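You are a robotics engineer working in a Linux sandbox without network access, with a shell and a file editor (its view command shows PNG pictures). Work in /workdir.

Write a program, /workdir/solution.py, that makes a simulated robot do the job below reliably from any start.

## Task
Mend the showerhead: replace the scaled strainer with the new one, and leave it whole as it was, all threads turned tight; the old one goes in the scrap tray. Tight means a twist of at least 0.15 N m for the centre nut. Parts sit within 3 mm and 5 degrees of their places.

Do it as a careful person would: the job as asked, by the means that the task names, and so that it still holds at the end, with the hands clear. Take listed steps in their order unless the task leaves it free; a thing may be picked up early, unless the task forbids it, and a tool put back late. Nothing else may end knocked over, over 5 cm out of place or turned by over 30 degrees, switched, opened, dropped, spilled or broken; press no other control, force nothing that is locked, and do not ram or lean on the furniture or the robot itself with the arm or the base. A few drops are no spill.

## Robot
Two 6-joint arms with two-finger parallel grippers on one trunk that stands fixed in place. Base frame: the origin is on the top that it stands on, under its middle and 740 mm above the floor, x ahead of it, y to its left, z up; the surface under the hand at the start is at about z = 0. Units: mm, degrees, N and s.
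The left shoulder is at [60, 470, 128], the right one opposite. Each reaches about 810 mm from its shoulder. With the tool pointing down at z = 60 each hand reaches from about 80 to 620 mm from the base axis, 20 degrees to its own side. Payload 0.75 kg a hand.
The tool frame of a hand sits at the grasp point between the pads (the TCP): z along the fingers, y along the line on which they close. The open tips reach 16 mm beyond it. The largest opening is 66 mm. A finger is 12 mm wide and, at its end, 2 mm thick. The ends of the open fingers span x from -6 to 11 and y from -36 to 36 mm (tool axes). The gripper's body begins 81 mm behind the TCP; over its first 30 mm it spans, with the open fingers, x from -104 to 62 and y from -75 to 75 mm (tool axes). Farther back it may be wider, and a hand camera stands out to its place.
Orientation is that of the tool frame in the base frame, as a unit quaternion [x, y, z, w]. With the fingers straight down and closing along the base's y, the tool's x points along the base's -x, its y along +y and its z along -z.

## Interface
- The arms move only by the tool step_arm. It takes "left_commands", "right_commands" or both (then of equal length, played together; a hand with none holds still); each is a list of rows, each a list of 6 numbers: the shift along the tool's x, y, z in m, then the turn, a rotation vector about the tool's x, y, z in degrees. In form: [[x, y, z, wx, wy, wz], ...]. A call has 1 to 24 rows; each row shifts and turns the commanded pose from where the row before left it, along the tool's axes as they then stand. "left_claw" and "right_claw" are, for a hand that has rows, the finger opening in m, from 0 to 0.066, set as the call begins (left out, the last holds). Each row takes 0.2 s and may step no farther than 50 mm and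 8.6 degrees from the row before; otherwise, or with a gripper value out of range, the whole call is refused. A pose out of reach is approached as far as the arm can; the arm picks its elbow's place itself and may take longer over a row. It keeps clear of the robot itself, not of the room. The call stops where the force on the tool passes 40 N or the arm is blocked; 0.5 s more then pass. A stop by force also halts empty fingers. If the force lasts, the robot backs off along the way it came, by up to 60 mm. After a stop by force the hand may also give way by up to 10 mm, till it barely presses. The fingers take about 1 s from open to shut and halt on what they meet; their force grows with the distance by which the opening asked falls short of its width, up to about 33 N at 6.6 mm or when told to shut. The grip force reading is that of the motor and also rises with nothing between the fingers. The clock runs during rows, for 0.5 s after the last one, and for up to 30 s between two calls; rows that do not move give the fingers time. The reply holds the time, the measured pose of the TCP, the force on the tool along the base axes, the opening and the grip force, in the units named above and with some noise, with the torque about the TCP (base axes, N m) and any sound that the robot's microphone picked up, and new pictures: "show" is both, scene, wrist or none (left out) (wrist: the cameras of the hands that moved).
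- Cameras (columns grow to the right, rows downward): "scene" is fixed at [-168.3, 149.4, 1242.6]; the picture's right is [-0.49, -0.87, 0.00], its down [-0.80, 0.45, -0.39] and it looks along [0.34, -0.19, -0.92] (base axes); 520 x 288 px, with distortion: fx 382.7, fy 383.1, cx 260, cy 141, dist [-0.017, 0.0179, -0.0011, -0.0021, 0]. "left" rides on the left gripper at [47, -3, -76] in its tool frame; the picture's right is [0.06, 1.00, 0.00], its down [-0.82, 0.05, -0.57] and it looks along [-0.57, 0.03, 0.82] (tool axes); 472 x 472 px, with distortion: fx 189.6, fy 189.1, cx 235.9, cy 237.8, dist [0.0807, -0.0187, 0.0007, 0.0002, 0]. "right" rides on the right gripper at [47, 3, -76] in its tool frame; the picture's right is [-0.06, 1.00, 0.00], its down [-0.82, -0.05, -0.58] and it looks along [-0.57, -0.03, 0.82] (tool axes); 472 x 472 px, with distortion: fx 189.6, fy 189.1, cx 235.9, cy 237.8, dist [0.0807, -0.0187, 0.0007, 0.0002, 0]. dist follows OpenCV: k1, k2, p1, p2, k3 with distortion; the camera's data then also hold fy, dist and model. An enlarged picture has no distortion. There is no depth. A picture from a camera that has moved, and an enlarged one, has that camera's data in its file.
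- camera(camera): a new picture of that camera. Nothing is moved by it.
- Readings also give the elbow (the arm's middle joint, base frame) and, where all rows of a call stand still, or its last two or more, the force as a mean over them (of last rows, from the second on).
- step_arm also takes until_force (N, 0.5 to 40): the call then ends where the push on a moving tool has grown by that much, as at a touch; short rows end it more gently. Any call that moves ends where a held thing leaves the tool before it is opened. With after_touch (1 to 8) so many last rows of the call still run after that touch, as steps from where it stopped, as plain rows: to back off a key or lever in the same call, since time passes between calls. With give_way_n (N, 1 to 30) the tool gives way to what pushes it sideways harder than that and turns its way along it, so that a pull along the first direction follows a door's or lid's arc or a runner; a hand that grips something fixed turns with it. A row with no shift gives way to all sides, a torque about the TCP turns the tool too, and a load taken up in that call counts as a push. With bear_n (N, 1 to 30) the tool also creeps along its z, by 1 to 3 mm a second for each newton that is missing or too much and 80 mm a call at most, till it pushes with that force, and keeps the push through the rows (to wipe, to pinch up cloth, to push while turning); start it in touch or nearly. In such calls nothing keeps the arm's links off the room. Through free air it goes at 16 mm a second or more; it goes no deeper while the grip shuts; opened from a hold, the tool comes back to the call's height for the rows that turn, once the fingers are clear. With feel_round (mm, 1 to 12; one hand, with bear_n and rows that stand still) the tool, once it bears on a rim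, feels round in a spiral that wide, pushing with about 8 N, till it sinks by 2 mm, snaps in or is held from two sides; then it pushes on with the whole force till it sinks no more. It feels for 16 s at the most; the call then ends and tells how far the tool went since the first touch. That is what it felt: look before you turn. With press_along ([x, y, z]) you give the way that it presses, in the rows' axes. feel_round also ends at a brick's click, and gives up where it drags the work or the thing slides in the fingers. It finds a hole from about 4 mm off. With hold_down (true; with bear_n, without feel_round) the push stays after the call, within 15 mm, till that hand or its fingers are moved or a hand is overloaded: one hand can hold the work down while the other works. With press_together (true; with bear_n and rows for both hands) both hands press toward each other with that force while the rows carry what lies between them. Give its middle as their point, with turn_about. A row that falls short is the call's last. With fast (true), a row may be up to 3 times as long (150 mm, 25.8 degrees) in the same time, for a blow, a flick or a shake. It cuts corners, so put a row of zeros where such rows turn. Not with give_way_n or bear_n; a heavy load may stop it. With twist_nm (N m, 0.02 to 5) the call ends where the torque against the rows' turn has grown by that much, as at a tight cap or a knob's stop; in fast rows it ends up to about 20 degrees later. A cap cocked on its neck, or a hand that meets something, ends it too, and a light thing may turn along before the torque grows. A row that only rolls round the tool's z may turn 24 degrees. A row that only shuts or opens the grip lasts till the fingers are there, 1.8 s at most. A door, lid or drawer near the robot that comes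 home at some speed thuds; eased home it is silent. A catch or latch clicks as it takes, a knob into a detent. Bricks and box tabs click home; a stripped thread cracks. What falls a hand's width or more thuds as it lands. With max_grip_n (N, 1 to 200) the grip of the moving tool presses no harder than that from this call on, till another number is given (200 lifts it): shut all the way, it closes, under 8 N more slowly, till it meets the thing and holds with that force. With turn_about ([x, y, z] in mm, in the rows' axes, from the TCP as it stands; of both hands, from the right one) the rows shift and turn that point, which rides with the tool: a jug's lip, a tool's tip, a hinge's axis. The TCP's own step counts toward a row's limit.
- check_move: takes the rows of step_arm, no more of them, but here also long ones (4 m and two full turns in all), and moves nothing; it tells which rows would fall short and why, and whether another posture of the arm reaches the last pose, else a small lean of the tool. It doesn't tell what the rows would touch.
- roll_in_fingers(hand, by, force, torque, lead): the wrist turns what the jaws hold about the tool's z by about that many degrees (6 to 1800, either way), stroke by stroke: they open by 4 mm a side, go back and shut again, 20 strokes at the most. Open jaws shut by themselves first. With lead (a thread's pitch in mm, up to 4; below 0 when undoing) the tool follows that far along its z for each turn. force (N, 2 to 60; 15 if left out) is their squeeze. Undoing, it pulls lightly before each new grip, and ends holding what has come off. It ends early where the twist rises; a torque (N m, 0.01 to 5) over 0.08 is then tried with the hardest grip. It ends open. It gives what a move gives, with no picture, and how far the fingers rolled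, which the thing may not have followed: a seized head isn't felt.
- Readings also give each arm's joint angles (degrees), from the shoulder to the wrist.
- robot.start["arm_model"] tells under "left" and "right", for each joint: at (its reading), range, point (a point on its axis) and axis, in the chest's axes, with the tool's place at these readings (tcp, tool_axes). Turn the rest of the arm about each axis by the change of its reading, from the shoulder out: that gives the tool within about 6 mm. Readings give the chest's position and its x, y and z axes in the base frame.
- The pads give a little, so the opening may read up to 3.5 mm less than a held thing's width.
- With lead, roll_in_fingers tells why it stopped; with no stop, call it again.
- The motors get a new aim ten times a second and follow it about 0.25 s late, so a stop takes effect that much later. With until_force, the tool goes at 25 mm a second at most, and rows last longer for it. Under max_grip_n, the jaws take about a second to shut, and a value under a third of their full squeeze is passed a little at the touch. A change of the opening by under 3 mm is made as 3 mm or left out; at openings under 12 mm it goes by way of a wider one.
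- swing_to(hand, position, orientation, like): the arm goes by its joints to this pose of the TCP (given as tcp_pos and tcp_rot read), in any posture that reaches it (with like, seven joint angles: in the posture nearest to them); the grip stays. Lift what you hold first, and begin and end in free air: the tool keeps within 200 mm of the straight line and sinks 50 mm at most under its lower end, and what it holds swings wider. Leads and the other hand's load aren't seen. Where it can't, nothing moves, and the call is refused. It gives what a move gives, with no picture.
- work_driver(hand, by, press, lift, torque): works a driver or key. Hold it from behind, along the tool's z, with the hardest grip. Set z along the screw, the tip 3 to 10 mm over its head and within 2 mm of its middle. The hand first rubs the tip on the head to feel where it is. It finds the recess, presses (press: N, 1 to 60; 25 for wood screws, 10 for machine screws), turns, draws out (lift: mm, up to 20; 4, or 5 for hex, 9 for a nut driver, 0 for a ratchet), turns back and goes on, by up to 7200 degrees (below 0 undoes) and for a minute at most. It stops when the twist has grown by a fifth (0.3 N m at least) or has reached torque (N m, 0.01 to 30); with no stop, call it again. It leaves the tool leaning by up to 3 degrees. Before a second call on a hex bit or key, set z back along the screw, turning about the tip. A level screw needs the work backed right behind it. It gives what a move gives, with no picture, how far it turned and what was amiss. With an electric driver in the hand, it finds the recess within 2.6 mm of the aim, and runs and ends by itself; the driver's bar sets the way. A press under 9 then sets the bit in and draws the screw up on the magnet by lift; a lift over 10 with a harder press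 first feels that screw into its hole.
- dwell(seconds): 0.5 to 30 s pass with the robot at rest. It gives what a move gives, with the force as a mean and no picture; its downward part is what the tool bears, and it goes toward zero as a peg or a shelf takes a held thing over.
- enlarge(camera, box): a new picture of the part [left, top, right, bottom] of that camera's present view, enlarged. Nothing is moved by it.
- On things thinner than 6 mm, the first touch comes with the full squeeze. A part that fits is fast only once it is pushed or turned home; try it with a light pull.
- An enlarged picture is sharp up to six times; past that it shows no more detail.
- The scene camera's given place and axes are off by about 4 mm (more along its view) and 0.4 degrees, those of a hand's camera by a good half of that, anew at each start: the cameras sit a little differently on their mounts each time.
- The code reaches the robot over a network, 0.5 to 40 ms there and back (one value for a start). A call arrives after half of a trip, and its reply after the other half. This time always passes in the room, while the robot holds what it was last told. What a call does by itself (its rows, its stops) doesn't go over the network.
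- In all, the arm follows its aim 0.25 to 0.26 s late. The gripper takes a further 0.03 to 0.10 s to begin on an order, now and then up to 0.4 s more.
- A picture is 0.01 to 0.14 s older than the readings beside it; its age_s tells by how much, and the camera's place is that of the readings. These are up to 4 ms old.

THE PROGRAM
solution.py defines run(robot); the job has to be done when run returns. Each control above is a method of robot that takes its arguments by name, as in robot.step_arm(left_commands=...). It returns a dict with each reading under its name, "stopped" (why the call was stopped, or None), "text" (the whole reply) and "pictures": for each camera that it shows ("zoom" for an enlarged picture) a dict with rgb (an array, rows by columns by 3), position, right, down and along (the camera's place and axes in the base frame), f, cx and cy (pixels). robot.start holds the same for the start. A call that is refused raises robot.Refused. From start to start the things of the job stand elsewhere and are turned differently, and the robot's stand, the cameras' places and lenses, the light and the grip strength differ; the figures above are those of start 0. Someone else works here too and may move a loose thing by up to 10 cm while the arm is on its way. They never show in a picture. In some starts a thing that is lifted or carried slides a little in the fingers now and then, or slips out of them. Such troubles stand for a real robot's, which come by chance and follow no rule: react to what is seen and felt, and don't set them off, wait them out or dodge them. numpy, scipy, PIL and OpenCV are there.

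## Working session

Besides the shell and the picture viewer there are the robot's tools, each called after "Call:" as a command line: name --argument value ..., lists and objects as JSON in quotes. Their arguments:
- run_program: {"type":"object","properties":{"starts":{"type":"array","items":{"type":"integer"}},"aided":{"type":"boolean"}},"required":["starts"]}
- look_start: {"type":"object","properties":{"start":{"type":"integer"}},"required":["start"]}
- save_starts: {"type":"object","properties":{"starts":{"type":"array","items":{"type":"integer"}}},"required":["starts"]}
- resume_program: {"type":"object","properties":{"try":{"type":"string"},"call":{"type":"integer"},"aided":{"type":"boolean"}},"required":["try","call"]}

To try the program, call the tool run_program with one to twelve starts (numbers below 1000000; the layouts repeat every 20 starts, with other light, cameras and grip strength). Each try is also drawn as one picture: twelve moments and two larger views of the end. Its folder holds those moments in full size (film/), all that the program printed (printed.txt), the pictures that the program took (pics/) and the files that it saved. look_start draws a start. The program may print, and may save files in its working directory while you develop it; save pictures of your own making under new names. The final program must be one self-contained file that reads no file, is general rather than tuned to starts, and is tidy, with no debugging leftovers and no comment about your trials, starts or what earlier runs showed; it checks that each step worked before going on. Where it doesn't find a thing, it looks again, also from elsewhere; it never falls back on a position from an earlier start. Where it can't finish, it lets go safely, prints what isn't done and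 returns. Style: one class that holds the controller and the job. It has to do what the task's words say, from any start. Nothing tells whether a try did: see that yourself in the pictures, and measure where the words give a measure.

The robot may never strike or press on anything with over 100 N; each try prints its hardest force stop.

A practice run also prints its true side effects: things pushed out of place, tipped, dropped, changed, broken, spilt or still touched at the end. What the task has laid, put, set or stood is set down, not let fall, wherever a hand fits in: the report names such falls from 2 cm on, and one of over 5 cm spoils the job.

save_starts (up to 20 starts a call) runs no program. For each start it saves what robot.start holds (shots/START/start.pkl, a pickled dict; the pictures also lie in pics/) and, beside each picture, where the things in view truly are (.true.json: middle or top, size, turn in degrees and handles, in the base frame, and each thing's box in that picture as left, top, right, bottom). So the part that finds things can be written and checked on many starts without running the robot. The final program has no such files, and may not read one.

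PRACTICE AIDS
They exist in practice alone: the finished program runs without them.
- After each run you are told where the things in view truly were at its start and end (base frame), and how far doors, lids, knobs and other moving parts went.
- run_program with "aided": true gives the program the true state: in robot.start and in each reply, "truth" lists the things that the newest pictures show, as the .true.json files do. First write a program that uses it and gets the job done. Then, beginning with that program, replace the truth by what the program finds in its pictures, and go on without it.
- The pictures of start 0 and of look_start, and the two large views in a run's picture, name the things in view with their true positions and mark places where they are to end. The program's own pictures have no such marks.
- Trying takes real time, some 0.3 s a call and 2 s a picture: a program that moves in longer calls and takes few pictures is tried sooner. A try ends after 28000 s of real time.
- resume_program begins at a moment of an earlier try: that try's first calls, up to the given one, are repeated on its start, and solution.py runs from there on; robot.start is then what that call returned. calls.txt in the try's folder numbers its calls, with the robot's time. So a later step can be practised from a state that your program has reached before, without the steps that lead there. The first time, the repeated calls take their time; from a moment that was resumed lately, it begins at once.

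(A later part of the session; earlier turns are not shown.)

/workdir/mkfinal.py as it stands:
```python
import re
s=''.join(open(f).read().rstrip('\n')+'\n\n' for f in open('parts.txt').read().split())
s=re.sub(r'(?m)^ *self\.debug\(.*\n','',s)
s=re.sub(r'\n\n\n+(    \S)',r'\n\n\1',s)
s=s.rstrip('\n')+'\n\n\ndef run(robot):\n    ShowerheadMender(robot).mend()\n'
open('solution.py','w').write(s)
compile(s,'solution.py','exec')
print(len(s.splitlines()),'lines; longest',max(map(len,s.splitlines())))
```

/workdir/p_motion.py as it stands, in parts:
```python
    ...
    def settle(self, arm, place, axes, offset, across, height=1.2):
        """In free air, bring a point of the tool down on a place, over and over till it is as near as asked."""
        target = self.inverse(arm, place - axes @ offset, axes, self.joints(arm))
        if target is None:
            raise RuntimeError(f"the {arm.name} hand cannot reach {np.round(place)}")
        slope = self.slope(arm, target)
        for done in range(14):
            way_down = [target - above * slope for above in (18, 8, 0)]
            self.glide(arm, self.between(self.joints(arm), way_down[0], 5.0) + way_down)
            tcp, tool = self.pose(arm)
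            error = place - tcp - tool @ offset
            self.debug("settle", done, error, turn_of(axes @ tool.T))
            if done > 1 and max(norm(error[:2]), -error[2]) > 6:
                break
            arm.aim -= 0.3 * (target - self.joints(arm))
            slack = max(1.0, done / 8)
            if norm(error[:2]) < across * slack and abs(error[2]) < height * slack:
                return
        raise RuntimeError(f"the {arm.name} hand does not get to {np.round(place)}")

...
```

```bash
cd /workdir && cat p_vision.py p_find.py
```

```text
    def sample(self, view, points, pitch):
        """The colours at a grid of points, and which of the points are in the picture."""
        pixels = self.project(view, points).astype(np.float32)
        spread = pitch * view.focal[0] / np.median(norm(points - view.position))
        rgb = cv2.GaussianBlur(view.rgb.astype(np.float32), (0, 0), max(0.7, 0.6 * spread))
        colours = cv2.remap(rgb, pixels[..., 0], pixels[..., 1], cv2.INTER_CUBIC, borderMode=cv2.BORDER_REPLICATE)
        inside = np.all((pixels > 1) & (pixels < np.array(rgb.shape[1::-1]) - 2), -1)
        return colours, inside & ((points - view.position) @ view.axes[:, 2] > 10)

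    # ------------------------------------------------------------------ shapes in a picture

    def circle_votes(self, view, circles, centre, reach, pitch):
        """For each place round the centre, how well edges follow these level circles about it."""
        votes, count = 0, int(reach / pitch)
        for radius, height in circles:
            rim = int(radius / pitch) + 3
            colours, inside = self.sample(view, grid(centre + UP * height, count + rim, pitch), pitch)
            dx, dy = np.gradient(cv2.GaussianBlur(colours, (0, 0), 0.7), axis=(0, 1))
            edges = ((dx + 1j * dy) ** 2).sum(2) / ((dx * dx + dy * dy).sum(2) + 25) * inside
            offsets = grid(np.zeros(3), rim, 1.0) @ [1, 1j, 0]
            band = np.exp(-((np.abs(offsets) - radius / pitch) / 1.2) ** 2)
            kernel = band / band.sum() * np.exp(-2j * np.angle(offsets))
            votes = votes + signal.fftconvolve(edges, kernel, "valid").real / len(circles)
        return grid(centre, count, pitch), votes

    def fit_circles(self, view, circles, guess, reach, depth=0.05):
        """The place of an upright thing with these round edges; depth is the doubt in its height."""
        pixel = norm(guess - view.position) / view.focal[0]
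        places, votes = self.circle_votes(view, circles, guess, reach, max(pixel, reach / 60, 0.03 * min(circles)[0]))
        centre = places.reshape(-1, 3)[votes.argmax()]
        spokes = ring(1, 90)
        for width in (1.3, 0.8):
            steps = np.linspace(-1, 1, 33) * max(width * min(1, min(circles)[0] / 3), 2.5 * pixel)
            found = []
            for radius, height in circles:
                points = centre + UP * height + spokes[:, None] * (radius + steps)[:, None]
                colours, inside = self.sample(view, points, pixel)
                slope = norm(ndimage.gaussian_filter1d(colours, 2, axis=1, order=1, mode="nearest"))
                peak = slope.argmax(1)
                sharp = inside.all(1) & (abs(peak - 16) < 12) & (slope.max(1) * pixel / (steps[1] - steps[0]) > 3)
                found += [(*points[i, peak[i]], radius, height) for i in np.nonzero(sharp)[0]]
            if len(found) < 20:
                return None
            found = np.array(found)
            rays = found[:, :3] - view.position

            def misses(place):
                points = view.position + rays * ((place[2] + found[:, 4] - view.position[2]) / rays[:, 2])[:, None]
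                return norm((points - place)[:, :2]) - found[:, 3]

            def cost(place):
                miss = misses(place) / max(0.15, 0.5 * pixel)
                return np.r_[np.sign(miss) * np.sqrt(np.log1p(miss ** 2)), (place[2] - guess[2]) / depth]

            centre = least_squares(cost, centre).x
        share = np.sum(abs(misses(centre)) < max(0.35, pixel)) / (len(spokes) * len(circles))
        return SimpleNamespace(place=centre, axes=np.eye(3), share=share)

    def fit_dome(self, view, rough):
        """Refine the place of the centre nut, height and all, by the sharp edge of its dome."""
        ray, options = rough + DOME[1] * UP - view.position, []
        for rise in range(-7, 8):
            places, votes = self.circle_votes(view, [DOME], rough + ray * rise / ray[2], 1.2,
                                              max(0.12, norm(ray) / view.focal[0]))
            options.append([votes.max(), *places.reshape(-1, 3)[votes.argmax()]])
        options = np.array(options)
        return np.average(options[:, 1:], axis=0, weights=np.exp(40 * options[:, 0]))

    @staticmethod
    def dark_spots(rgb, size):
        """The middles of the round dark spots of about this size, in pixels."""
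        grey = np.log(rgb @ np.float32([0, 0.35, 0.65]) + 10)
        blob = cv2.GaussianBlur(grey, (0, 0), 2 * size) - cv2.GaussianBlur(grey, (0, 0), size)
        peaks = (blob == ndimage.maximum_filter(blob, int(3 * size) | 1)) & (blob > 0.05)
        y, x = np.array(np.nonzero(peaks[2:-2, 2:-2])) + 2
        xx = blob[y, x + 1] + blob[y, x - 1] - 2 * blob[y, x]
        yy = blob[y + 1, x] + blob[y - 1, x] - 2 * blob[y, x]
        xy = (blob[y + 1, x + 1] + blob[y - 1, x - 1] - blob[y + 1, x - 1] - blob[y - 1, x + 1]) / 4
        dx, dy = (blob[y, x + 1] - blob[y, x - 1]) / 2, (blob[y + 1, x] - blob[y - 1, x]) / 2
        det = np.maximum(xx * yy - xy * xy, 1e-12)
        spots = np.c_[x - (yy * dx - xy * dy) / det, y - (xx * dy - xy * dx) / det]
        return spots[det > 0.17 * (xx + yy) ** 2]

    def fit_holes(self, view, part, guess, reach):
        """The pose of a drilled disc that lies about level, within reach of the guess."""
        scale = view.focal[0] / norm(guess - view.position)
        spots = self.dark_spots(view.rgb, max(0.9, part.hole * scale))
        if len(spots) < 10:
            return None
        flat = (self.on_plane(view, spots, guess[2] + part.holes[0, 2]) - guess)[:, :2]
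        edges, options = np.arange(-reach, reach + 0.1, 0.5), []
        for zoom in (0.94, 0.97, 1.0, 1.03, 1.06):
            for yaw in range(-part.period // 2, part.period // 2, 2):
                model = zoom * (part.holes @ turn(UP * yaw).T)[:, :2]
                shifts = (flat[:, None] - model).reshape(-1, 2)
                shifts = shifts[np.abs(shifts).max(1) < reach]
                votes = cv2.GaussianBlur(np.histogram2d(*shifts.T, bins=[edges, edges])[0], (0, 0), 1.6,
                                         borderType=cv2.BORDER_CONSTANT)
                shift = edges[list(np.unravel_index(votes.argmax(), votes.shape))] + 0.25
                options.append((votes.max(), model + shift, np.r_[shift, 0, 0, 0, yaw]))
        _, model, pose = max(options, key=lambda option: option[0])

        def drawn(pose):
            return self.project(view, guess + pose[:3] + part.holes @ turn(pose[3:]).T)

        misses, partners = cKDTree(flat).query(model)
        matched, slack = misses < 2, scale * part.hole ** 0.5
        for limit in (1.5, 0.8, 0.5):
            if matched.sum() < 8:
                return None
            pose = least_squares(lambda p: (drawn(p) - spots[partners])[matched].ravel(), pose,
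                                 loss="cauchy", f_scale=0.5, max_nfev=40).x
            misses, partners = cKDTree(spots).query(drawn(pose))
            matched = misses < limit * slack
        if matched.sum() < max(9, 0.3 * len(part.holes)) or np.median(misses[matched]) > 0.24 * slack:
            return None
        return SimpleNamespace(place=guess + pose[:3], axes=turn(pose[3:]), share=matched.mean())

    def recognise(self, view, part, guess, reach, depth=0.05):
        """The pose of this part if the view shows it near the guess, else None."""
        if part.holes is not None:
            seen = self.fit_holes(view, part, guess, reach)
            if seen is None or abs(seen.place[2] - guess[2]) > 4 + 3 * depth:
                return None
            periods = round(wrap(heading(part.axes) - heading(seen.axes)) / part.period)
            seen.axes = seen.axes @ turn(UP * periods * part.period)
        else:
            seen = self.fit_circles(view, part.circles, guess, reach, depth)
            if seen is None or seen.share < 0.4:
                return None
            if part is self.nut:
                seen.place = self.fit_dome(view, seen.place)
        return seen if self.tinted(view, part, seen.place + UP * part.circles[0][1], np.eye(3)) else None

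    def tinted(self, view, part, face, axes):
        """Whether a face with this middle and these axes has the colour of the part."""
        radius, weights, least = part.tint
        colours, _ = self.sample(view, face + ring(radius, 24)[None] @ axes.T, 0.5)
        return np.percentile(np.log(np.maximum(colours, 0) + 10) @ weights, 65) > least

    def stud_in(self, view, reach):
        """The round top of the brass stud, if the view shows it within reach of its place, else None."""
        places, votes = self.circle_votes(view, [STUD_FACE], level(self.head, STUD_TOP), reach, 0.2)
        logs = np.log(np.maximum(self.sample(view, places - 3 * UP, 0.2)[0], 0) + 10)
        votes *= np.clip(cv2.GaussianBlur(logs[..., :2].min(2) - logs[..., 2], (0, 0), 4) / 0.3, 0, 1)
        self.debug("brass", float(votes.max()))
        if votes.max() < 0.52:
            return None
        return self.fit_circles(view, [STUD_FACE], places.reshape(-1, 3)[votes.argmax()], 0.5)

    def bare_board(self, view, places, pitch):
        """Which of these places show the plain blue of the work board."""
        colours, inside = self.sample(view, places, pitch)
        logs = np.log(np.maximum(colours, 0) + 10)
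        blue, green, light = logs @ [-1, 0, 1], logs @ [-0.5, 1, -0.5], logs.mean(2)
        bluish = inside & (blue > 0.11) & (abs(green - 0.04) < 0.09) & (light > 3.6) & (light < 5.2)
        if bluish.sum() < 100:
            return bluish
        return bluish & (abs(blue - np.median(blue[bluish])) < 0.1) & (abs(light - np.median(light[bluish])) < 0.5)

    def tray_in(self, view):
        """The red tray, as far as the view shows it, or None."""
        places = grid(level(view.position, TRAY_RIM), 200, 2.0)
        colours, inside = self.sample(view, places, 2.0)
        logs = np.log(np.maximum(colours, 0) + 10)
        red = inside & (logs @ [1, -1, 0] > 0.4) & (logs @ [1, -3, 2] > 0)
        patches, count = ndimage.label(ndimage.binary_closing(red, iterations=2))
        if not count:
            return None
        points = places[patches == np.bincount(patches[patches > 0]).argmax()]
        box = cv2.minAreaRect(np.float32(points[:, :2]))
        short, long = sorted(box[1])
        if short < 30 or long > 150:
            return None
        corners = cv2.boxPoints(box)
        return SimpleNamespace(place=level(box[0], TRAY_FLOOR), whole=short > 82 and long > 102,
                               walls=np.linspace(corners, np.roll(corners, 1, 0), 14).reshape(-1, 2))

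    # ------------------------------------------------------------------ finding things

    def viewpoints(self, first):
        """Pictures from one high viewpoint after another, by this hand and then by the other."""
        for arm in (first, self.left if first is self.right else self.right):
            if arm is not first and first.part:
                return
            for x, y, yaw, lean in ((250, 130, 0, 0), (340, 200, 0, 12), (200, 280, -60, 0), (300, 40, -70, 10)):
                self.travel(arm, np.array([x, y * arm.side, 290.0]), pointing_down(yaw * arm.side, lean),
                            claw=None if arm.part else 66)
                yield arm, self.picture(arm)

    def pick_out(self, arm, view, part, centre, reach, depth):
        """Enlarge the likeliest places for a part in a wide view, till one of them shows it."""
        pitch = np.clip(reach / 200, 1.0, 2.0)
        places, votes = self.circle_votes(view, part.circles[:1], centre, reach, max(pitch, part.radius / 16))
        peaks = (votes == ndimage.maximum_filter(votes, 15)) & (votes > 0.15)
        peaks &= places[..., 0] < (self.far_edge or np.inf)
        for other in self.parts:
            if other is not part and other.place is not None and not other.fitted:
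                peaks &= apart(places, other.place) > other.radius / 2
        for place in places[peaks][np.argsort(-votes[peaks])][:5]:
            seen = self.recognise(self.look(arm, place, part.radius + 20), part, place, 14, depth)
            if seen and tilt(seen.axes) < 25:
                return seen
        return None

    def sight(self, arm, part, guess, depth=0.05):
        """Look for a part where it should be, and then all round that place."""
        seen = self.recognise(self.look(arm, guess + 8 * UP, part.radius + 14), part, guess, 12, depth)
        return seen or self.pick_out(arm, self.look(arm, guess, 170), part, guess, 130, depth)

    def search(self, first, part, z, depth):
        """Look all over the work place for a part."""
        for arm, view in self.viewpoints(first):
            seen = self.pick_out(arm, view, part, np.array([300, view.position[1], z]), 330, depth)
            if seen:
                return seen
        raise RuntimeError(f"the {part.name} is not to be seen")

    def calibrate(self, arm):
        """Find the errors of the joint readings and the camera mount, and the spray plate's place and yaw."""
        views, guess = [], level(self.head, self.plate.seat)
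        spread = np.array([0.4, 0.3, 0.3, 2, 2, 2, 3, 3, 4, 0.3, 0.3, 0.3, 40, 40, 0.3, 100])
        unknown = np.zeros(16)

        def misfit(x):
            errors = []
            for joints, place, axes in views:
                tcp, tool, _ = self.forward(arm, joints + np.radians(x[:6]))
                lens = tool @ turn(x[9:12]) @ arm.lens.axes
                face, noise = lens @ axes, norm(place) / 600
                errors.append((tcp + tool @ (arm.lens.position + x[6:9]) + lens @ place - guess - x[12:15]) / noise)
                errors.append(np.r_[np.degrees(face[:2, 2]), wrap(heading(face) - x[15], 60)] * 3 / noise)
            return np.r_[np.ravel(errors), x / spread]

        for distance, lean, swing, roll in ((190, 30, -40, 0), (190, 30, 40, 0), (150, 35, 0, 80), (150, 35, 0, -80),
                                            (110, 45, 0, 0), (110, 10, 0, 0), (60, 0, 0, 120), (60, 0, 0, 0),
                                            (60, 0, 0, -120)):
            plate = guess + unknown[12:15]
            axes = pointing_down(self.bearing(arm, plate) + swing, lean) @ turn(-UP * roll)
            position = plate - axes[:, 2] * distance
            if not self.reaches(arm, position, axes):
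                continue
            self.travel(arm, position, axes, claw=66)
            seen = self.sight(arm, self.plate, plate, depth=8)
            if seen is None:
                continue
            if len(views) > 2 and apart(seen.place, plate) > 10:
                raise RuntimeError("the showerhead has moved")
            lens = self.in_room(arm, arm.lens)
            views.append((self.joints(arm), lens.axes.T @ (seen.place - lens.position), lens.axes.T @ seen.axes))
            unknown[15] = wrap(heading(seen.axes), 60)
            unknown = least_squares(misfit, unknown).x
            arm.offsets, arm.mount = np.radians(unknown[:6]), unknown[6:12]
        self.debug("cal", arm.name, len(views), unknown, misfit(unknown)[:-16].reshape(-1, 6))
        if len(views) < 3 or np.abs(misfit(unknown)).max() > 8:
            raise RuntimeError(f"the views of the {arm.name} camera don't agree")
        return level(guess + unknown[12:15], 0), unknown[15]

    def survey(self):
        """Find the showerhead, make both arms agree on where it is, and choose the nearer as the main one."""
        for arm in (self.left, self.right):
            arm.offsets, arm.mount = np.zeros(6), np.zeros(6)
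        self.head = level(self.search(self.right, self.plate, self.plate.seat, 8).place, 0)
        arms = sorted((self.left, self.right), key=lambda arm: arm.side * self.head[1])
        places, yaws = zip(*[self.calibrate(arm) for arm in arms])
        levers = [place - arm.points[0] for arm, place in zip(arms, places)]

        def swung(angles):
            return [arm.points[0] + turn(UP * angle) @ lever for arm, angle, lever in zip(arms, angles, levers)]

        def misfit(angles):
            return np.r_[np.subtract(*swung(angles))[:2] / 2, wrap(np.diff(yaws + angles), 60) / 0.3, angles / 2]

        angles = least_squares(misfit, np.zeros(2)).x
        self.debug("align", angles, misfit(angles), swung(angles))
        if np.abs(misfit(angles)).max() > 6:
            raise RuntimeError("the two hands don't agree on the showerhead's place")
        for arm, angle in zip(arms, angles):
            arm.offsets[0] += np.radians(angle) * arm.axes[0, 2]
        nearer = norm(levers).argmin()
        self.main, self.helper, self.head = arms[nearer], arms[1 - nearer], swung(angles)[nearer]

    def see_head(self):
        """Refine the place of the stud from where the main hand is. False if it isn't there."""
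        view = self.look(self.main, level(self.head, 100), 56)
        seen = None if self.nut.fitted else self.stud_in(view, 10)
        if self.plate.fitted and (seen is None or seen.share < 0.45):
            seen = self.recognise(view, self.plate, level(self.head, self.plate.seat), 10)
        self.debug("head", seen)
        if seen is None or seen.share < 0.3:
            return False
        self.head = level(seen.place, 0)
        return True

    def head_guesses(self):
        """Where the showerhead was, and then where one wide view after another shows its rim."""
        yield self.head
        for _, view in self.viewpoints(self.main):
            places, votes = self.circle_votes(view, [(50, 0)], np.array([290, 0, BOWL_RIM]), 240, 2.0)
            yield level(places.reshape(-1, 3)[votes.argmax()], 0)

    def visit_head(self, swing=0.0):
        """Bring the empty main hand over the showerhead, wherever that stands now."""
        arm, former = self.main, self.head
        for guess in self.head_guesses():
            axes = pointing_down(self.bearing(arm, guess) + swing)
            position = self.overhead(arm, guess, axes)
            if self.reaches(arm, position, axes):
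                self.head = guess
                self.travel(arm, position, axes, claw=55)
                if self.see_head():
                    return
        self.head = former
        raise RuntimeError("the showerhead is not to be found within reach")

    def on_stud(self, part):
        """Look from over the showerhead whether a part sits on the stud, and note how."""
        guess = level(self.head, part.seat + 3 * (part is self.nut))
        view = self.look(self.main, guess + 8 * UP, part.radius + 8)
        bare = part is self.nut and not part.fitted and self.stud_in(view, 3)
        seen = None if bare else self.recognise(view, part, guess, 6, 3)
        self.debug("on_stud", part.name, self.head, seen)
        part.fitted = seen is not None and apart(seen.place, self.head) < 3 and tilt(seen.axes) < 5
        part.place = level((self.head + seen.place) / 2, seen.place[2]) if part.fitted else None
        if part.fitted:
            part.axes = turn(UP * heading(seen.axes))
        return part.fitted

    def find_tray(self):
        """Find the scrap tray; gives the arm that looks at it."""
        for arm, view in self.viewpoints(self.right):
            tray = self.tray_in(view)
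            if tray is None:
                continue
            axes = pointing_down(self.bearing(arm, tray.place), 12)
            position = tray.place - 190 * axes[:, 2] - 30 * axes[:, 0]
            if self.reaches(arm, position, axes):
                self.travel(arm, position, axes)
                tray = self.tray_in(self.picture(arm))
            if tray and tray.whole:
                self.tray = tray
                return arm
        raise RuntimeError("the scrap tray is not to be seen")

    def map_board(self, arm):
        """Map the bare part of the board anew, from one viewpoint more each time; gives the views."""
        bare = np.zeros_like(self.bare)
        for _, view in self.viewpoints(arm):
            bare |= self.bare_board(view, self.board, 4.0)
            self.bare = ndimage.median_filter(bare, 3)
            yield view

    def free_spot(self, part, arms, hold=None):
        """Find and reserve a bare spot on the board where each of these hands can set and take the part."""
        wish = self.head + [-110, 200 * self.main.side * (len(arms) == 1), 0] if part.spot is None else part.spot
        taken = [(thing[:3], thing[2]) for thing in self.obstacles(part)]
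        taken += [(other.spot, other.radius) for other in self.parts if other is not part and other.spot is not None]
        for _ in itertools.chain([None] if arms[0].part else [], self.map_board(arms[0])):
            room = 4.0 * ndimage.distance_transform_edt(self.bare)
            if np.any(room > 20):
                self.far_edge = max(self.far_edge, (self.board[..., 0] + room)[room > 20].max())
            for centre, radius in taken:
                room = np.minimum(room, apart(self.board, centre) - radius - 6)
            spare = (room - max(part.radius, 24) - 4)[::2, ::2]
            spots, spare = self.board[::2, ::2][spare > 0], spare[spare > 0]
            for spot in spots[np.argsort(apart(spots, wish) + 3 * np.minimum(spare, 30))]:
                if all(220 < apart(spot, arm.points[0]) < 545 and
                       self.stance(arm, part, spot, hold or self.grasp(part), 10) is not None for arm in arms):
                    part.spot = spot
                    self.debug("spot", part.name, spot - self.head)
                    return spot
        raise RuntimeError(f"there is no room for the {part.name} on the board")
```

```bash
cd /workdir && cat p_hand.py p_fall.py
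```

```text
    # ------------------------------------------------------------------ handling parts

    def obstacles(self, part):
        """All that is in the way of a hand with this part, as x, y, radius and top of upright cylinders."""
        things = [(*self.head[:2], 62, 28), (*self.head[:2], 53, BOWL_RIM + 1), (*self.head[:2], 14, 122),
                  (-20, 0, 90, 1000)]
        things += [(*other.place[:2], other.radius, other.place[2] + 17) for other in self.parts
                   if other is not part and other.place is not None and not other.fitted]
        if self.tray:
            things += [(x, y, 3, TRAY_RIM) for x, y in self.tray.walls]
        return np.array(things)

    def clearance(self, points, things):
        """How near these points come to a thing, hollow if its radius is negative, or to the leaning leaflet."""
        gaps = np.sign(things[:, 2]) * norm(points[:, None, :2] - things[:, :2]) - things[:, 2]
        gaps = np.maximum(gaps, points[:, 2:] - things[:, 3])
        return min(gaps.min(), (self.far_edge + 15 + 0.45 * points[:, 2] - points[:, 0]).min())

    @staticmethod
    def grasp(part, lean=0.0):
        """The hold across a part, or its hub, that a hand with this lean gets."""
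        axes = pointing_down(0, lean).T
        pads = part.pads + abs(lean) / 20 if abs(lean) < 90 else 5.0
        return SimpleNamespace(axes=axes, offset=[part.bias, 0, PAD] - axes @ UP * pads,
                               width=part.width, opening=part.opening)

    def stance(self, arm, part, place, hold, margin=3, frame=np.eye(3)):
        """The roomiest tool axes with which this hold has the part at a place, upright in the frame, or None."""
        options, bearing, shape = [], self.bearing(arm, place), gripper(hold.opening) - hold.offset
        things = self.obstacles(part)
        if apart(place, self.head) < 40 and place[2] < BOWL_RIM - 5:
            bowl = [(-49, BOWL_RIM), (49, self.new.seat), (4, STUD_TOP)]
            things = np.array([(*self.head[:2], *size) for size in bowl])
        for spin in range(-180, 180, 15):
            axes = frame @ turn(UP * (bearing + spin - heading(hold.axes.T))) @ hold.axes.T
            points, swing = place + shape @ axes.T, abs(wrap(heading(axes) - bearing))
            if swing < 151 and points[:, 2].min() > min(place[2], BOARD):
                options.append((self.clearance(points, things), swing / 20 + tilt(axes) / 3, axes))
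        for room, _, axes in sorted(options, key=lambda option: option[1] - min(option[0], 20)):
            position = place - axes @ hold.offset
            if room > margin and all(self.reaches(arm, position + height * UP, axes) for height in (0, 45)):
                way_up = np.linspace(position + 45 * UP, self.overhead(arm, position, axes), 4)[1:]
                if all(self.reaches(arm, point, axes) for point in way_up):
                    return axes
        return None

    def choose_grasp(self, part, places, arms, leans=(0, 12, 24, 36)):
        """The hand and hold with the least lean that serve at all these places, or None."""
        for margin in (10, 3):
            for lean in leans:
                for arm in arms:
                    hold = self.grasp(part, lean)
                    if all(self.stance(arm, part, place, hold, margin) is not None for place in places):
                        return arm, hold
        return None

    def held_at(self, arm):
        tcp, tool = self.pose(arm)
        return tcp + tool @ arm.hold.offset

    def holding(self, arm):
        return arm.part is not None and -9 < self.gap(arm) - arm.hold.width < 4

    def grip(self, arm, part, force=None):
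        """Shut the fingers on a part that is between them."""
        self.relax(arm)
        self.jaws(arm, 0, max_grip_n=force or part.force)
        if self.state[arm.name + "_finger_force"] < 6:
            self.call("dwell", seconds=1.0)
        if abs(self.gap(arm) - part.width) > 3:
            raise RuntimeError(f"the fingers missed the {part.name}")
        self.relax(arm)
        tcp, tool = self.pose(arm)
        arm.part, arm.hold = part, self.grasp(part)
        arm.hold.axes, arm.hold.offset = tool.T @ part.axes, tool.T @ (part.place - tcp) * [1, 0, 1]

    def release(self, arm):
        """Open the fingers and note where the part was left."""
        part = arm.part
        self.relax(arm)
        part.place, part.axes = self.held_at(arm), turn(UP * heading(self.pose(arm)[1] @ arm.hold.axes))
        arm.part = None
        self.jaws(arm, part.opening)

    def see_hold(self, arm):
        """See how the part sits in the fingers now. False if it is too far askew to tell."""
        part, (tcp, tool) = arm.part, self.pose(arm)
        if not self.holding(arm):
            raise RuntimeError(f"the {part.name} has slipped out of the fingers")
        guess, part.axes = self.held_at(arm), tool @ arm.hold.axes
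        view = self.look(arm, guess + 8 * UP, part.radius + 8)
        seen = self.recognise(view, part, guess, 8, 3) or self.recognise(view, part, guess - 6 * UP, 8, 3)
        self.debug("hold", part.name, arm.hold.offset, seen and (tool.T @ (seen.place - tcp), turn_of(seen.axes), seen.share))
        if seen:
            arm.hold.offset = tool.T @ (seen.place - tcp)
            if part.holes is not None:
                arm.hold.axes = tool.T @ seen.axes
        return seen is not None

    def check_hold(self, arm):
        if not self.see_hold(arm):
            raise RuntimeError(f"the {arm.part.name} sits askew in the fingers")

    def note_place(self, part, seen):
        """Note where a loose part lies: on the table, on the board or in the tray."""
        in_tray = self.tray is not None and apart(seen.place, self.tray.place) < 50
        ground = TRAY_FLOOR if in_tray else BOARD if seen.place[2] > 0.35 * BOARD else 0.0
        part.place, part.axes = level(seen.place, ground), turn(UP * heading(seen.axes))

    def locate(self, part):
        """Look for a part whose place isn't known, on the stud first, and stand it upright if it has fallen."""
        if part.place is None:
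            # A part that has fallen across the stud may hide it.
            with contextlib.suppress(RuntimeError):
                self.visit_head()
                self.on_stud(part)
        for _ in range(4):
            if part.place is not None:
                return
            seen = self.hunt(part)
            part.place, part.axes = seen.place, seen.axes
            if seen.axes[2, 2] > 0.8 and seen.place[2] < BOARD + 5.5:
                self.note_place(part, seen)
                return
            self.salvage(part)
        raise RuntimeError(f"the {part.name} does not stay upright")

    def confirm(self, arm, part):
        """Look at a loose part from where the hand is; it must be about where it was."""
        before, part.place = part.place, None
        seen = self.sight(arm, part, before, depth=4)
        self.debug("confirm", part.name, before, seen)
        if seen:
            self.note_place(part, seen)
        if seen is None or apart(part.place, before) > 15:
            raise RuntimeError(f"the {part.name} is not where it was")

    def take(self, arm, part, hold):
        """Pick up a loose part."""
        axes = self.stance(arm, part, part.place, hold)
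        for above in (45, 20):
            self.travel(arm, part.place + above * UP - axes @ hold.offset, axes, claw=part.opening)
            self.confirm(arm, part)
        self.reach_for(arm, part, axes, hold)
        self.move(arm, self.pose(arm)[0] + 12 * UP, step=4.0)
        self.check_hold(arm)

    def lower(self, arm, place, axes):
        """Lower the held part gently till it rests. False if that is short of the place."""
        height = self.held_at(arm)[2] - place[2]
        while height > 8:
            self.move(arm, place + max(4.0, height - 14) * UP - axes @ arm.hold.offset, axes, step=3.0)
            before, height = height, self.held_at(arm)[2] - place[2]
            if height > before - 4:
                break
        for least in (-0.5, 2.5):
            if height > least:
                self.sink(arm, min(height + 1.5, 7.0))
                height = self.held_at(arm)[2] - place[2]
        self.debug("lowered", arm.part.name, self.held_at(arm) - place)
        return height < 3 or self.see_hold(arm) and self.held_at(arm)[2] < place[2] + 3

    def set_down(self, arm, place):
        """Set the held part down on the board or in the tray; one that sits askew is left where it rests."""
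        part = arm.part
        for above in (32, 16):
            axes = self.stance(arm, part, place, arm.hold, margin=0)
            if axes is None:
                self.bare &= apart(self.board, place) > 10
                raise RuntimeError(f"there is no way to set the {part.name} down")
            self.travel(arm, place + above * UP - axes @ arm.hold.offset, axes)
            upright = self.see_hold(arm)
        if not self.lower(arm, place, axes) and upright:
            self.bare &= apart(self.board, place) > part.radius
            raise RuntimeError(f"something lies under the {part.name}")
        self.release(arm)
        part.spot = None
        self.move(arm, self.pose(arm)[0] + 35 * UP, axes, step=5.0)
        self.confirm(arm, part)

    def lift_off(self, part):
        """Take the uppermost part off the stud."""
        arm = self.main
        self.visit_head()
        if not self.on_stud(part):
            raise RuntimeError(f"the {part.name} is not on the stud")
        if part.holes is not None and part.yaw is None:
            part.yaw = heading(part.axes)
        part.place[2] = part.seat
        axes = pointing_down(self.bearing(arm, self.head))
        self.reach_for(arm, part, axes, self.grasp(part))
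        self.draw_up(axes)

    def draw_up(self, axes):
        """Draw the held part up the stud and clear of it."""
        arm = self.main
        self.move(arm, level(self.head, STUD_TOP + 8) - axes @ arm.hold.offset, axes, step=2.5)
        self.check_hold(arm)
        if arm.part is self.nut and not self.see_head():
            raise RuntimeError("the showerhead came up with the centre nut")
        arm.part.fitted = False

    def slip_on(self, yaw, seat):
        """Slip the held part over the stud and down to this height, with the tool at about this yaw."""
        arm = self.main
        self.travel(arm, level(self.head + 85 * self.inward(arm, self.head), TRAVEL),
                    pointing_down(self.bearing(arm, self.head)))
        if self.stud_in(self.look(arm, level(self.head, STUD_TOP), 25), 3) is None:
            raise RuntimeError("the stud is not where it was")
        for offset in [np.zeros(3)] * 3 + list(ring(0.8, 4)) + list(ring(1.6, 6)):
            for _ in range(2):
                axes = turn(UP * (yaw - heading(arm.hold.axes.T))) @ arm.hold.axes.T
                if apart(self.held_at(arm), self.head) > 5:
                    self.travel(arm, level(self.head, STUD_TOP + 12) - axes @ arm.hold.offset, axes)
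                    self.check_hold(arm)
            if tilt(axes) > 8:
                raise RuntimeError(f"the {arm.part.name} has tipped in the fingers")
            mouth = level(self.head, STUD_TOP) + offset
            self.settle(arm, mouth + 3 * UP, axes, arm.hold.offset, across=0.55, height=2.0)
            for _ in range(2):
                if self.held_at(arm)[2] > STUD_TOP - 2.8:
                    self.sink(arm, self.held_at(arm)[2] - STUD_TOP + 4.5)
                    self.debug("slip", arm.part.name, self.held_at(arm) - mouth)
            self.check_hold(arm)
            if self.held_at(arm)[2] < STUD_TOP - 2.5 and apart(self.held_at(arm), self.head) < 2.5:
                arm.part.fitted, arm.part.place = True, level(self.head, seat)
                if not self.lower(arm, level(mouth, seat), axes):
                    raise RuntimeError(f"the {arm.part.name} does not go all the way down")
                return
        raise RuntimeError(f"the {arm.part.name} does not go on the stud")

    def let_go(self):
        """Leave whatever a hand holds in a safe place."""
        for arm in (self.left, self.right):
            part = arm.part
            if part is None:
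                if self.gap(arm) < 41:
                    self.jaws(arm, 55)
            elif not self.holding(arm):
                arm.part = part.place = None
                part.fitted = False
                self.jaws(arm, part.opening)
            elif part.fitted:
                self.lower(arm, part.place, self.pose(arm)[1])
                self.release(arm)
            elif arm.hold.axes[2, 2] > -0.5:
                self.lay_down(arm)
            else:
                self.set_down(arm, self.free_spot(part, [arm]))
            self.rise(arm)

    def reach_for(self, arm, part, axes, hold):
        """Bring the open fingers down round a part, and grip it."""
        if abs(self.gap(arm) - part.opening) > 3:
            self.jaws(arm, part.opening)
        self.settle(arm, part.place + 16 * UP, axes, hold.offset, across=2.0, height=3.0)
        self.settle(arm, part.place, axes, hold.offset, across=0.9)
        self.grip(arm, part)


    # ------------------------------------------------------------------ fallen parts

    @staticmethod
    def edge_field(view, point, blur):
        """The edges in a view as complex numbers of twice their angle, blurred by so many mm at the point."""
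        sigma = max(0.8, blur * view.focal[0] / norm(point - view.position))
        dy, dx = np.gradient(cv2.GaussianBlur(view.rgb.astype(np.float32), (0, 0), sigma) * sigma, axis=(0, 1))
        return np.pad(((dx + 1j * dy) ** 2).sum(2) / ((dx * dx + dy * dy).sum(2) + 25), 1)

    def outline(self, part, poses, eye, count):
        """Edges of a part as seen from the eye: points, tangents, weights, and whether they are sure to show."""
        middle, axis = poses[:, None, :3], poses[:, None, 3:]
        (outer, half), circle = part.edges[0], ring(1, count)
        across = unit(np.cross(axis, eye - middle))
        front = np.cross(across, axis)
        spokes = circle[:, :1] * across + circle[:, 1:2] * front
        for radius, height in part.edges:
            points = middle + height * axis + radius * spokes
            face, flank = np.sum((eye - points) * axis, 2) * height > 0, np.sum((eye - points) * spokes, 2) > 0
            weights = (face ^ flank) + 0.7 * (face & flank) if radius == outer else 0.4 * face
            yield points, np.roll(spokes, count // 4, 1), weights * radius ** 0.5, True
        sides, knurls = [-90, 90], [-40, -20, 0, 20, 40]
        for lines in (sides, knurls) if part is self.nut else (sides,):
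            angles, heights = np.array(list(itertools.product(np.radians(lines), [-0.6, 0.6]))).T[..., None]
            points = middle + outer * (np.sin(angles) * across + np.cos(angles) * front) + half * heights * axis
            yield points, axis, half * count / 22 * np.sum(front * unit(eye - middle), 2), lines is sides

    def match(self, part, poses, views, fields, count):
        """How well edges of all directions follow the part's own in the views; a pose is its middle and its axis."""
        (outer, half), scores = part.edges[0], []
        for view, field in zip(views, fields):
            votes = lopsided = 0
            for points, tangents, weights, sure in self.outline(part, poses, view.position, count):
                pixels = self.project(view, points)
                along = (self.project(view, points + 0.2 * tangents) - pixels) @ [1, 1j] + 1e-9
                x, y = np.clip(pixels + 1.5, 0, len(field) - 1).astype(int).T
                fits = -weights * (field[y, x].T * along.conj() / along).real
                votes += np.maximum(np.sum(fits - 0.3 * weights, 1), -np.inf if sure else 0.0)
                lopsided += np.sum(fits * along / along.conj(), 1)
            scores.append((votes - 0.5 * abs(lopsided)) / count / (1.35 * outer ** 0.5 + half / 7.5))
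        return 0.7 * np.sort(scores, 0)[-3:].mean(0) + 0.3 * np.maximum(scores, 0).mean(0)

    def fit_pose(self, part, views, centre, reach):
        """The pose of a part that lies any way up within reach of the centre, or None."""
        random = np.random.default_rng(0)
        poses = np.c_[centre + reach * random.uniform(-1, 1, (24000, 3)), unit(random.normal(size=(24000, 3)))]
        known = cKDTree([thing[:2] for thing in self.obstacles(part) if thing[2] > 10])

        def rate(tried):
            return self.match(part, tried, views, fields, count) - (known.query(tried[:, :2])[0] < 15)

        for blur, count, kept in ((2.5, 16, 1200), (1.2, 32, 200), (0.6, 48, 40)):
            fields = [self.edge_field(view, centre, blur) for view in views]
            poses = poses[np.argsort(-np.concatenate([rate(some) for some in np.array_split(poses, 20)]))[:kept]]
            scores = rate(poses)
            for step in blur * np.geomspace(2, 0.4, 60):
                tried = poses + random.normal(size=poses.shape) * np.repeat([step, 1.5 * step / part.radius], 3)
                tried[:, 3:] = unit(tried[:, 3:]) * random.choice([1, 1, 1, -1], (kept, 1))
                gains = rate(tried) - scores
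                poses[gains > 0], scores = tried[gains > 0], scores + np.maximum(gains, 0)
        middle, axis = poses[scores.argmax()].reshape(2, 3)
        if part in (self.old, self.new):
            axis = axis * np.sign(axis[2])
        axes = turn(unit(np.cross(UP, axis)) * np.degrees(np.arccos(axis[2])))
        half = part.edges[0][1] * axis
        tinted = any(self.tinted(view, part, middle + face, axes) for view in views for face in (half, -half))
        self.debug("pose", part.name, centre, len(views), float(scores.max()), tinted, middle, axis)
        if not tinted or scores.max() < 0.06 + part.radius / 200:
            return None
        return SimpleNamespace(place=middle - half, axes=axes)

    def strays(self, part):
        """Where a lost part may be, as centre and reach: on the board, the showerhead, the tray, or the table."""
        clear = np.any([self.bare_board(view, self.board + 13 * UP, 4.0) for view in self.map_board(self.main)], 0)
        hull = cv2.convexHull(cv2.findNonZero(np.uint8(ndimage.binary_opening(clear, iterations=4))))
        covered = (cv2.fillConvexPoly(np.zeros(clear.shape, np.uint8), hull, 1) > 0) & ~clear
        odds = ndimage.gaussian_filter(1.0 * covered, 2.5)
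        for thing in [*self.obstacles(part), level(self.tray.place, 45)]:
            odds *= apart(self.board, thing[:3]) > thing[2] + 9
        options = [(0.5, level(self.head, BOWL_RIM), [55, 55, 28]), (0.3, self.tray.place + 20 * UP, [55, 55, 20])]
        while odds.max() > 0.25 and len(options) < 7:
            place = self.board.reshape(-1, 3)[odds.argmax()]
            options.append((odds.max(), place + 20 * UP, [35, 35, 25]))
            odds *= apart(self.board, place) > 45
        for _, centre, reach in sorted(options, key=lambda option: -option[0]):
            yield centre, reach
        yield self.search(self.main, part, BOARD, 5).place, [30, 30, 25]

    def close_views(self, point, radius):
        """Enlarged pictures of a ball round the point, from all sides that the nearer hand gets to."""
        arm, views = min(self.left, self.right, key=lambda arm: apart(arm.points[0], point)), []
        for swing in (-120, -60, 0, 60, 120):
            axes = pointing_down(self.bearing(arm, point) + swing)
            position = self.overhead(arm, point + 50 * axes[:, 0] + 80 * UP, axes)
            room = self.clearance(position + gripper(66) @ axes.T, self.obstacles(None))
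            if room > 8 and self.reaches(arm, position, axes):
                self.travel(arm, position, axes, claw=66)
                views.append(self.look(arm, point, radius))
        return views

    def hunt(self, part):
        """The pose of a part that may have fallen."""
        for centre, reach in self.strays(part):
            views = self.close_views(centre, part.radius + reach[0])
            seen = self.fit_pose(part, views, centre, reach) if len(views) > 1 else None
            if seen:
                return seen
        raise RuntimeError(f"the {part.name} is not to be found within reach")

    @staticmethod
    def pinch(part, side, pitch):
        """The hold on a part's two faces at its edge, with the fingers pitched against them by so much."""
        half, swing = part.edges[0][1], turn([pitch * side, 0, 0])
        axes = swing @ turn([90 * side, 0, 0])
        return SimpleNamespace(axes=axes, offset=TIPS + swing @ UP * (part.radius - 15) - axes @ UP * half,
                               width=2 * half, opening=2 * half + 18)

    def salvage(self, part):
        """Pick up a part that lies askew, in whatever way there is room for, and put it down more upright."""
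        holds = [self.grasp(part, lean) for lean in (0, 18, -18, 36, 0)]
        holds[-1].opening = part.width + 7
        holds += [self.pinch(part, side, pitch) for pitch in (0, 12, -12, 24, -24, 38, -38) for side in (1, -1)
                  if abs(pitch) < part.radius]
        holds += [self.grasp(part, lean) for lean in (-130, -138) if part is self.nut]
        for margin, hold, arm in itertools.product((2, -3, -8), holds, (self.main, self.helper)):
            axes = self.stance(arm, part, part.place, hold, margin, part.axes)
            if axes is not None:
                break
        else:
            part.place = None
            raise RuntimeError(f"there is no way to pick up the {part.name}")
        self.debug("salvage", arm.name, margin, hold.opening, turn_of(hold.axes), axes[:, 2], heading(axes))
        position, part.place = part.place - axes @ hold.offset, None
        self.travel(arm, position - 30 * axes[:, 2] + 20 * UP, axes, claw=hold.opening)
        self.settle(arm, position - 30 * axes[:, 2], axes, np.zeros(3), across=2.0, height=2.0)
        self.move(arm, position, axes, step=3.0)
        self.debug("there", self.pose(arm)[0] - position)
        self.jaws(arm, 0, max_grip_n=part.force)
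        side = -round(hold.axes[1, 2])
        arm.part, arm.hold = part, self.pinch(part, side, 0) if side else hold
        self.move(arm, position + 45 * UP - 15 * axes[:, 2], axes, step=4.0)
        self.debug("lifted", self.gap(arm))
        self.travel(arm, self.overhead(arm, level(position, HOIST), axes), axes)
        self.let_go()

    def lay_down(self, arm):
        """Set a part that is held edgeways on its lowest edge, open, and lower it on one finger till it lies."""
        part, hold = arm.part, arm.hold
        slant = pointing_down(0) @ turn([50, 38, 0] * unit(np.cross(UP, hold.axes[:, 2])))
        tips = (13 - part.radius) * unit(level(slant[:, 2], 0)) + (5 + 0.4 * hold.opening) * UP
        last = SimpleNamespace(axes=slant.T, offset=TIPS - slant.T @ tips, opening=hold.opening)
        spot = self.free_spot(part, [arm], last)
        self.bare &= apart(self.board, spot) > 10
        axes = self.stance(arm, part, spot, last)
        ahead, normal = unit(level(axes[:, 2], 0)), axes @ hold.axes[:, 2]
        contact = spot + part.radius * (ahead - unit(normal * normal[2] - UP)) - axes @ hold.offset
        self.travel(arm, self.overhead(arm, level(contact, HOIST), axes), axes)
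        self.move(arm, contact + 20 * UP, axes, step=12.0)
        self.settle(arm, contact + UP, axes, np.zeros(3), across=3.0, height=1.5)
        self.debug("contact", self.pose(arm)[0] - contact, self.gap(arm))
        arm.part = None
        self.jaws(arm, hold.opening)
        self.move(arm, spot - axes @ last.offset, axes, step=3.0)
        self.move(arm, spot - axes @ last.offset - 20 * ahead, axes, step=2.0)
        self.debug("laid", self.pose(arm)[0] - (spot - axes @ last.offset - 20 * ahead))
```

```bash
cd /workdir && cat p_job.py
```

```text
    # ------------------------------------------------------------------ the centre nut

    def torque(self):
        """The twist that the main hand gives, clockwise from above."""
        return self.state[self.main.name + "_ft_torque"][2]

    def grip_nut(self, swing, force):
        """Grip the nut on its thread, with the wrist so far anticlockwise of its middle."""
        arm, nut = self.main, self.nut
        if apart(self.pose(arm)[0], self.head) > 25:
            self.visit_head(swing)
        roll = swing - wrap(heading(self.pose(arm)[1]) - self.bearing(arm, self.head))
        self.twist(arm, roll, pace=23.0, claw=nut.opening)
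        if not self.see_head():
            self.visit_head(swing)
        if not self.on_stud(nut):
            raise RuntimeError("the centre nut is not on the stud")
        self.nut_height = np.clip(self.nut_height, nut.place[2] - 1, nut.place[2] + 1)
        nut.place[2] = self.nut_height
        self.settle(arm, nut.place, pointing_down(self.bearing(arm, self.head) + swing), self.grasp(nut).offset, 0.9)
        self.grip(arm, nut, force)

    def unscrew(self):
        """Undo the nut stroke by stroke, with a light push that steadies the showerhead, till a light pull lifts it."""
        arm, pull = self.main, 4.0
        for _ in range(24):
            self.grip_nut(-STROKE / 2, 14 if self.nut.seat + 0.5 < self.nut_height < THREAD_START - 0.7 else 30)
            nearly_off = self.nut_height > THREAD_START - 0.7
            if not nearly_off:
                self.sink(arm, 1.0)
            if not (self.twist(arm, 20, pace=4.0) and self.twist(arm, STROKE - 20, rise=2.0 * nearly_off)):
                raise RuntimeError(self.state["stopped"])
            self.debug("unscrewed", self.nut_height, self.held_at(arm) - self.head, self.gap(arm))
            if nearly_off:
                if self.held_at(arm)[2] < THREAD_START + 2:
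                    self.sink(arm, -pull)
                self.debug("pull", self.held_at(arm) - self.head)
                if self.held_at(arm)[2] > THREAD_START + 2:
                    self.draw_up(pointing_down(heading(self.pose(arm)[1])))
                    return
                pull = min(pull + 0.5, 6.0)
            self.nut_height = min(self.nut_height + LEAD * STROKE / 360, THREAD_START)
            self.release(arm)
        raise RuntimeError("the centre nut does not come off")

    def screw(self, pace):
        """One clockwise stroke with a light push. False if it ended on a rising twist."""
        arm = self.main
        self.sink(arm, 1.0)
        roll = self.joints(arm)[5]
        free = self.twist(arm, -STROKE, pace=pace, twist_nm=TIGHT)
        self.nut_height = max(self.nut_height - LEAD * abs(self.joints(arm)[5] - roll) / (2 * np.pi), self.nut.seat)
        if free:
            self.idle_torques.append(self.torque())
        self.debug("screwed", free, self.nut_height, self.held_at(arm) - self.head, self.gap(arm), self.torque())
        self.release(arm)
        return free

    def tighten(self):
        """Turn the gripped nut on in small steps. True if the measured twist, less the wrist's friction, is enough."""
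        arm, idle, twists = self.main, max(np.median(self.idle_torques or [0.0]), 0.0), [0.0, 0.0]
        while np.median(twists[-3:]) < SNUG and len(twists) < 30:
            self.twist(arm, -1.2)
            twists.append(self.torque() - idle)
            self.debug("tight", self.torque(), idle, np.degrees(arm.aim - self.joints(arm))[5], self.gap(arm))
        print(f"The centre nut takes a twist of {np.median(twists[-3:]):.2f} N m.")
        return self.holding(arm) and np.median(twists[-3:]) > 1.4 * TIGHT

    def refit_nut(self):
        """Set the nut on the stud, run it down with a light grip, and tighten it on its seat."""
        arm, nut, binds = self.main, self.nut, 0
        lost = nut.place is None
        self.locate(nut)
        if not nut.fitted:
            if lost:
                self.refit(self.plate)
            self.fetch(nut)
            self.slip_on(self.bearing(arm, self.head) + STROKE / 2, THREAD_START)
            self.nut_height = THREAD_START
            self.screw(12.0)
        for _ in range(20):
            self.grip_nut(STROKE / 2, 12)
            if self.screw(20.0 if self.nut_height > nut.seat + 1.2 else 5.0):
                continue
            if self.nut_height > nut.seat + 1.2:
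                binds += 1
                if binds > 2:
                    break
                continue
            self.grip_nut(0, 33)
            tight = self.tighten()
            self.release(arm)
            if tight:
                return
        self.unscrew()
        raise RuntimeError("the centre nut does not run down its thread")

    # ------------------------------------------------------------------ the job

    def take_stock(self):
        """Make sure of the tray, the new strainer and room for the parts before anything is taken apart."""
        self.find_tray()
        self.free_spot(self.new, [self.left])
        self.new.spot = None
        self.note_place(self.new, self.search(self.left, self.new, BOARD, 5))
        self.bring_near(self.new)
        if self.main is self.left:
            self.free_spot(self.old, [self.main, self.helper])
        for part in (self.plate, self.spreader):
            self.free_spot(part, [self.main])

    def bring_near(self, part):
        """See to it that a loose part lies where the main hand can take it upright."""
        if self.stance(self.main, part, part.place, self.grasp(part), margin=6) is not None:
            return
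        choice = self.choose_grasp(part, [part.place], [self.main, self.helper])
        if choice is None:
            part.place = None
            raise RuntimeError(f"the {part.name} is out of reach")
        arm, hold = choice
        spot = self.free_spot(part, [arm] if arm is self.main else [arm, self.main])
        self.take(arm, part, hold)
        self.set_down(arm, spot)

    def fetch(self, part):
        """Take a fresh look at the stud, and pick up the part that is to go on it."""
        self.bring_near(part)
        self.visit_head()
        self.take(self.main, part, self.grasp(part))

    def remove(self, part):
        """Take a part off the showerhead and lay it on the board."""
        if not part.fitted:
            self.locate(part)
        if part.fitted:
            spot = self.free_spot(part, [self.main])
            if part is self.nut:
                self.unscrew()
            else:
                self.lift_off(part)
            self.set_down(self.main, spot)

    def scrap(self):
        """Take the old strainer out and lay it in the tray, by way of the board if that is too far."""
        old = self.old
        if not old.fitted:
            self.locate(old)
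        self.find_tray()
        if old.fitted:
            direct = self.stance(self.main, old, self.tray.place, self.grasp(old)) is not None
            spot = self.tray.place if direct else self.free_spot(old, [self.main, self.helper])
            self.lift_off(old)
            self.set_down(self.main, spot)
        if apart(old.place, self.tray.place) > 40:
            choice = self.choose_grasp(old, [old.place, self.tray.place], [self.right, self.left])
            if choice is None:
                raise RuntimeError("the scrap tray is out of reach")
            self.take(choice[0], old, choice[1])
            self.set_down(choice[0], self.tray.place)

    def refit(self, part):
        """Put a part on the stud, and see that it sits and is turned as it was."""
        arm = self.main
        self.locate(part)
        if not part.fitted:
            self.fetch(part)
            yaw = self.bearing(arm, self.head)
            if part.yaw is not None:
                swing = wrap(part.yaw + heading(arm.hold.axes.T) - yaw)
                yaw += swing if abs(swing) < 160 else wrap(swing, part.period)
            self.slip_on(yaw, part.seat)
        for corrections_left in (2, 1, 0):
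            if arm.part:
                self.release(arm)
                self.move(arm, self.overhead(arm, self.head, self.pose(arm)[1]), step=5.0)
            self.visit_head()
            if not self.on_stud(part) or part.place[2] > part.seat + 3:
                raise RuntimeError(f"the {part.name} is not in its seat")
            error = 0.0 if part.yaw is None else wrap(part.yaw - heading(part.axes), part.period)
            if abs(error) < 2.5 or not corrections_left:
                return
            self.reach_for(arm, part, pointing_down(self.bearing(arm, self.head)), self.grasp(part))
            self.twist(arm, error, pace=2.0)

    def check_tray(self):
        """See that the old strainer still lies in the tray, and put it there if not."""
        arm = self.find_tray()
        seen, self.old.place = self.sight(arm, self.old, self.tray.place, depth=4), None
        if seen:
            self.note_place(self.old, seen)
        if seen is None or apart(self.old.place, self.tray.place) > 40:
            self.scrap()

    def attempt(self, step, *arguments):
        """Do a step; after a mishap, let go safely and take it up again."""
        for _ in range(6):
            try:
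                self.let_go()
                step(*arguments)
                return True
            except RuntimeError as mishap:
                print(f"Trouble: {mishap}.")
        return False

    def abandon(self, arm):
        """As a last resort, lower what a hand holds till it rests, wherever that is, and open the fingers."""
        tcp, tool = self.pose(arm)
        for z in np.arange(tcp[2], TIPS[2], -5.0):
            self.move(arm, level(tcp, z), tool, step=3.0)
            if self.pose(arm)[0][2] > z + 6:
                break
        self.release(arm)

    def steps(self):
        return [("find the showerhead", self.survey),
                ("find the tray and the new strainer", self.take_stock),
                ("undo the centre nut", self.remove, self.nut),
                ("take off the spray plate", self.remove, self.plate),
                ("take out the water spreader", self.remove, self.spreader),
                ("lay the scaled strainer in the tray", self.scrap),
                ("fit the new strainer", self.refit, self.new),
                ("refit the water spreader", self.refit, self.spreader),
                ("refit the spray plate", self.refit, self.plate),
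                ("screw the centre nut on tight", self.refit_nut),
                ("check the scrap tray", self.check_tray)]

    def mend(self):
        steps = self.steps()
        while steps and self.attempt(*steps[0][1:]):
            steps.pop(0)
        for arm in (self.left, self.right):
            if not self.attempt(self.withdraw, arm) and arm.part:
                with contextlib.suppress(RuntimeError):
                    self.abandon(arm)
                    self.withdraw(arm)
        print("Not done: " + "; ".join(step[0] for step in steps) + "." if steps else "The showerhead is mended.")
```

```bash
cd /workdir && sed -i 's/for done in range(14):/for done in range(20):/' p_motion.py && python3 mkfinal.py && grep -n "debug\|open(\|pickle\|truth" solution.py; python3 -m pyflakes solution.py 2>&1 | head; tail -8 solution.py; mkdir -p v046 && cp p_*.py solution.py v046/
```

```text
1477 lines; longest 120
python3.13: No module named pyflakes
                with contextlib.suppress(RuntimeError):
                    self.abandon(arm)
                    self.withdraw(arm)
        print("Not done: " + "; ".join(step[0] for step in steps) + "." if steps else "The showerhead is mended.")


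def run(robot):
    ShowerheadMender(robot).mend()
```

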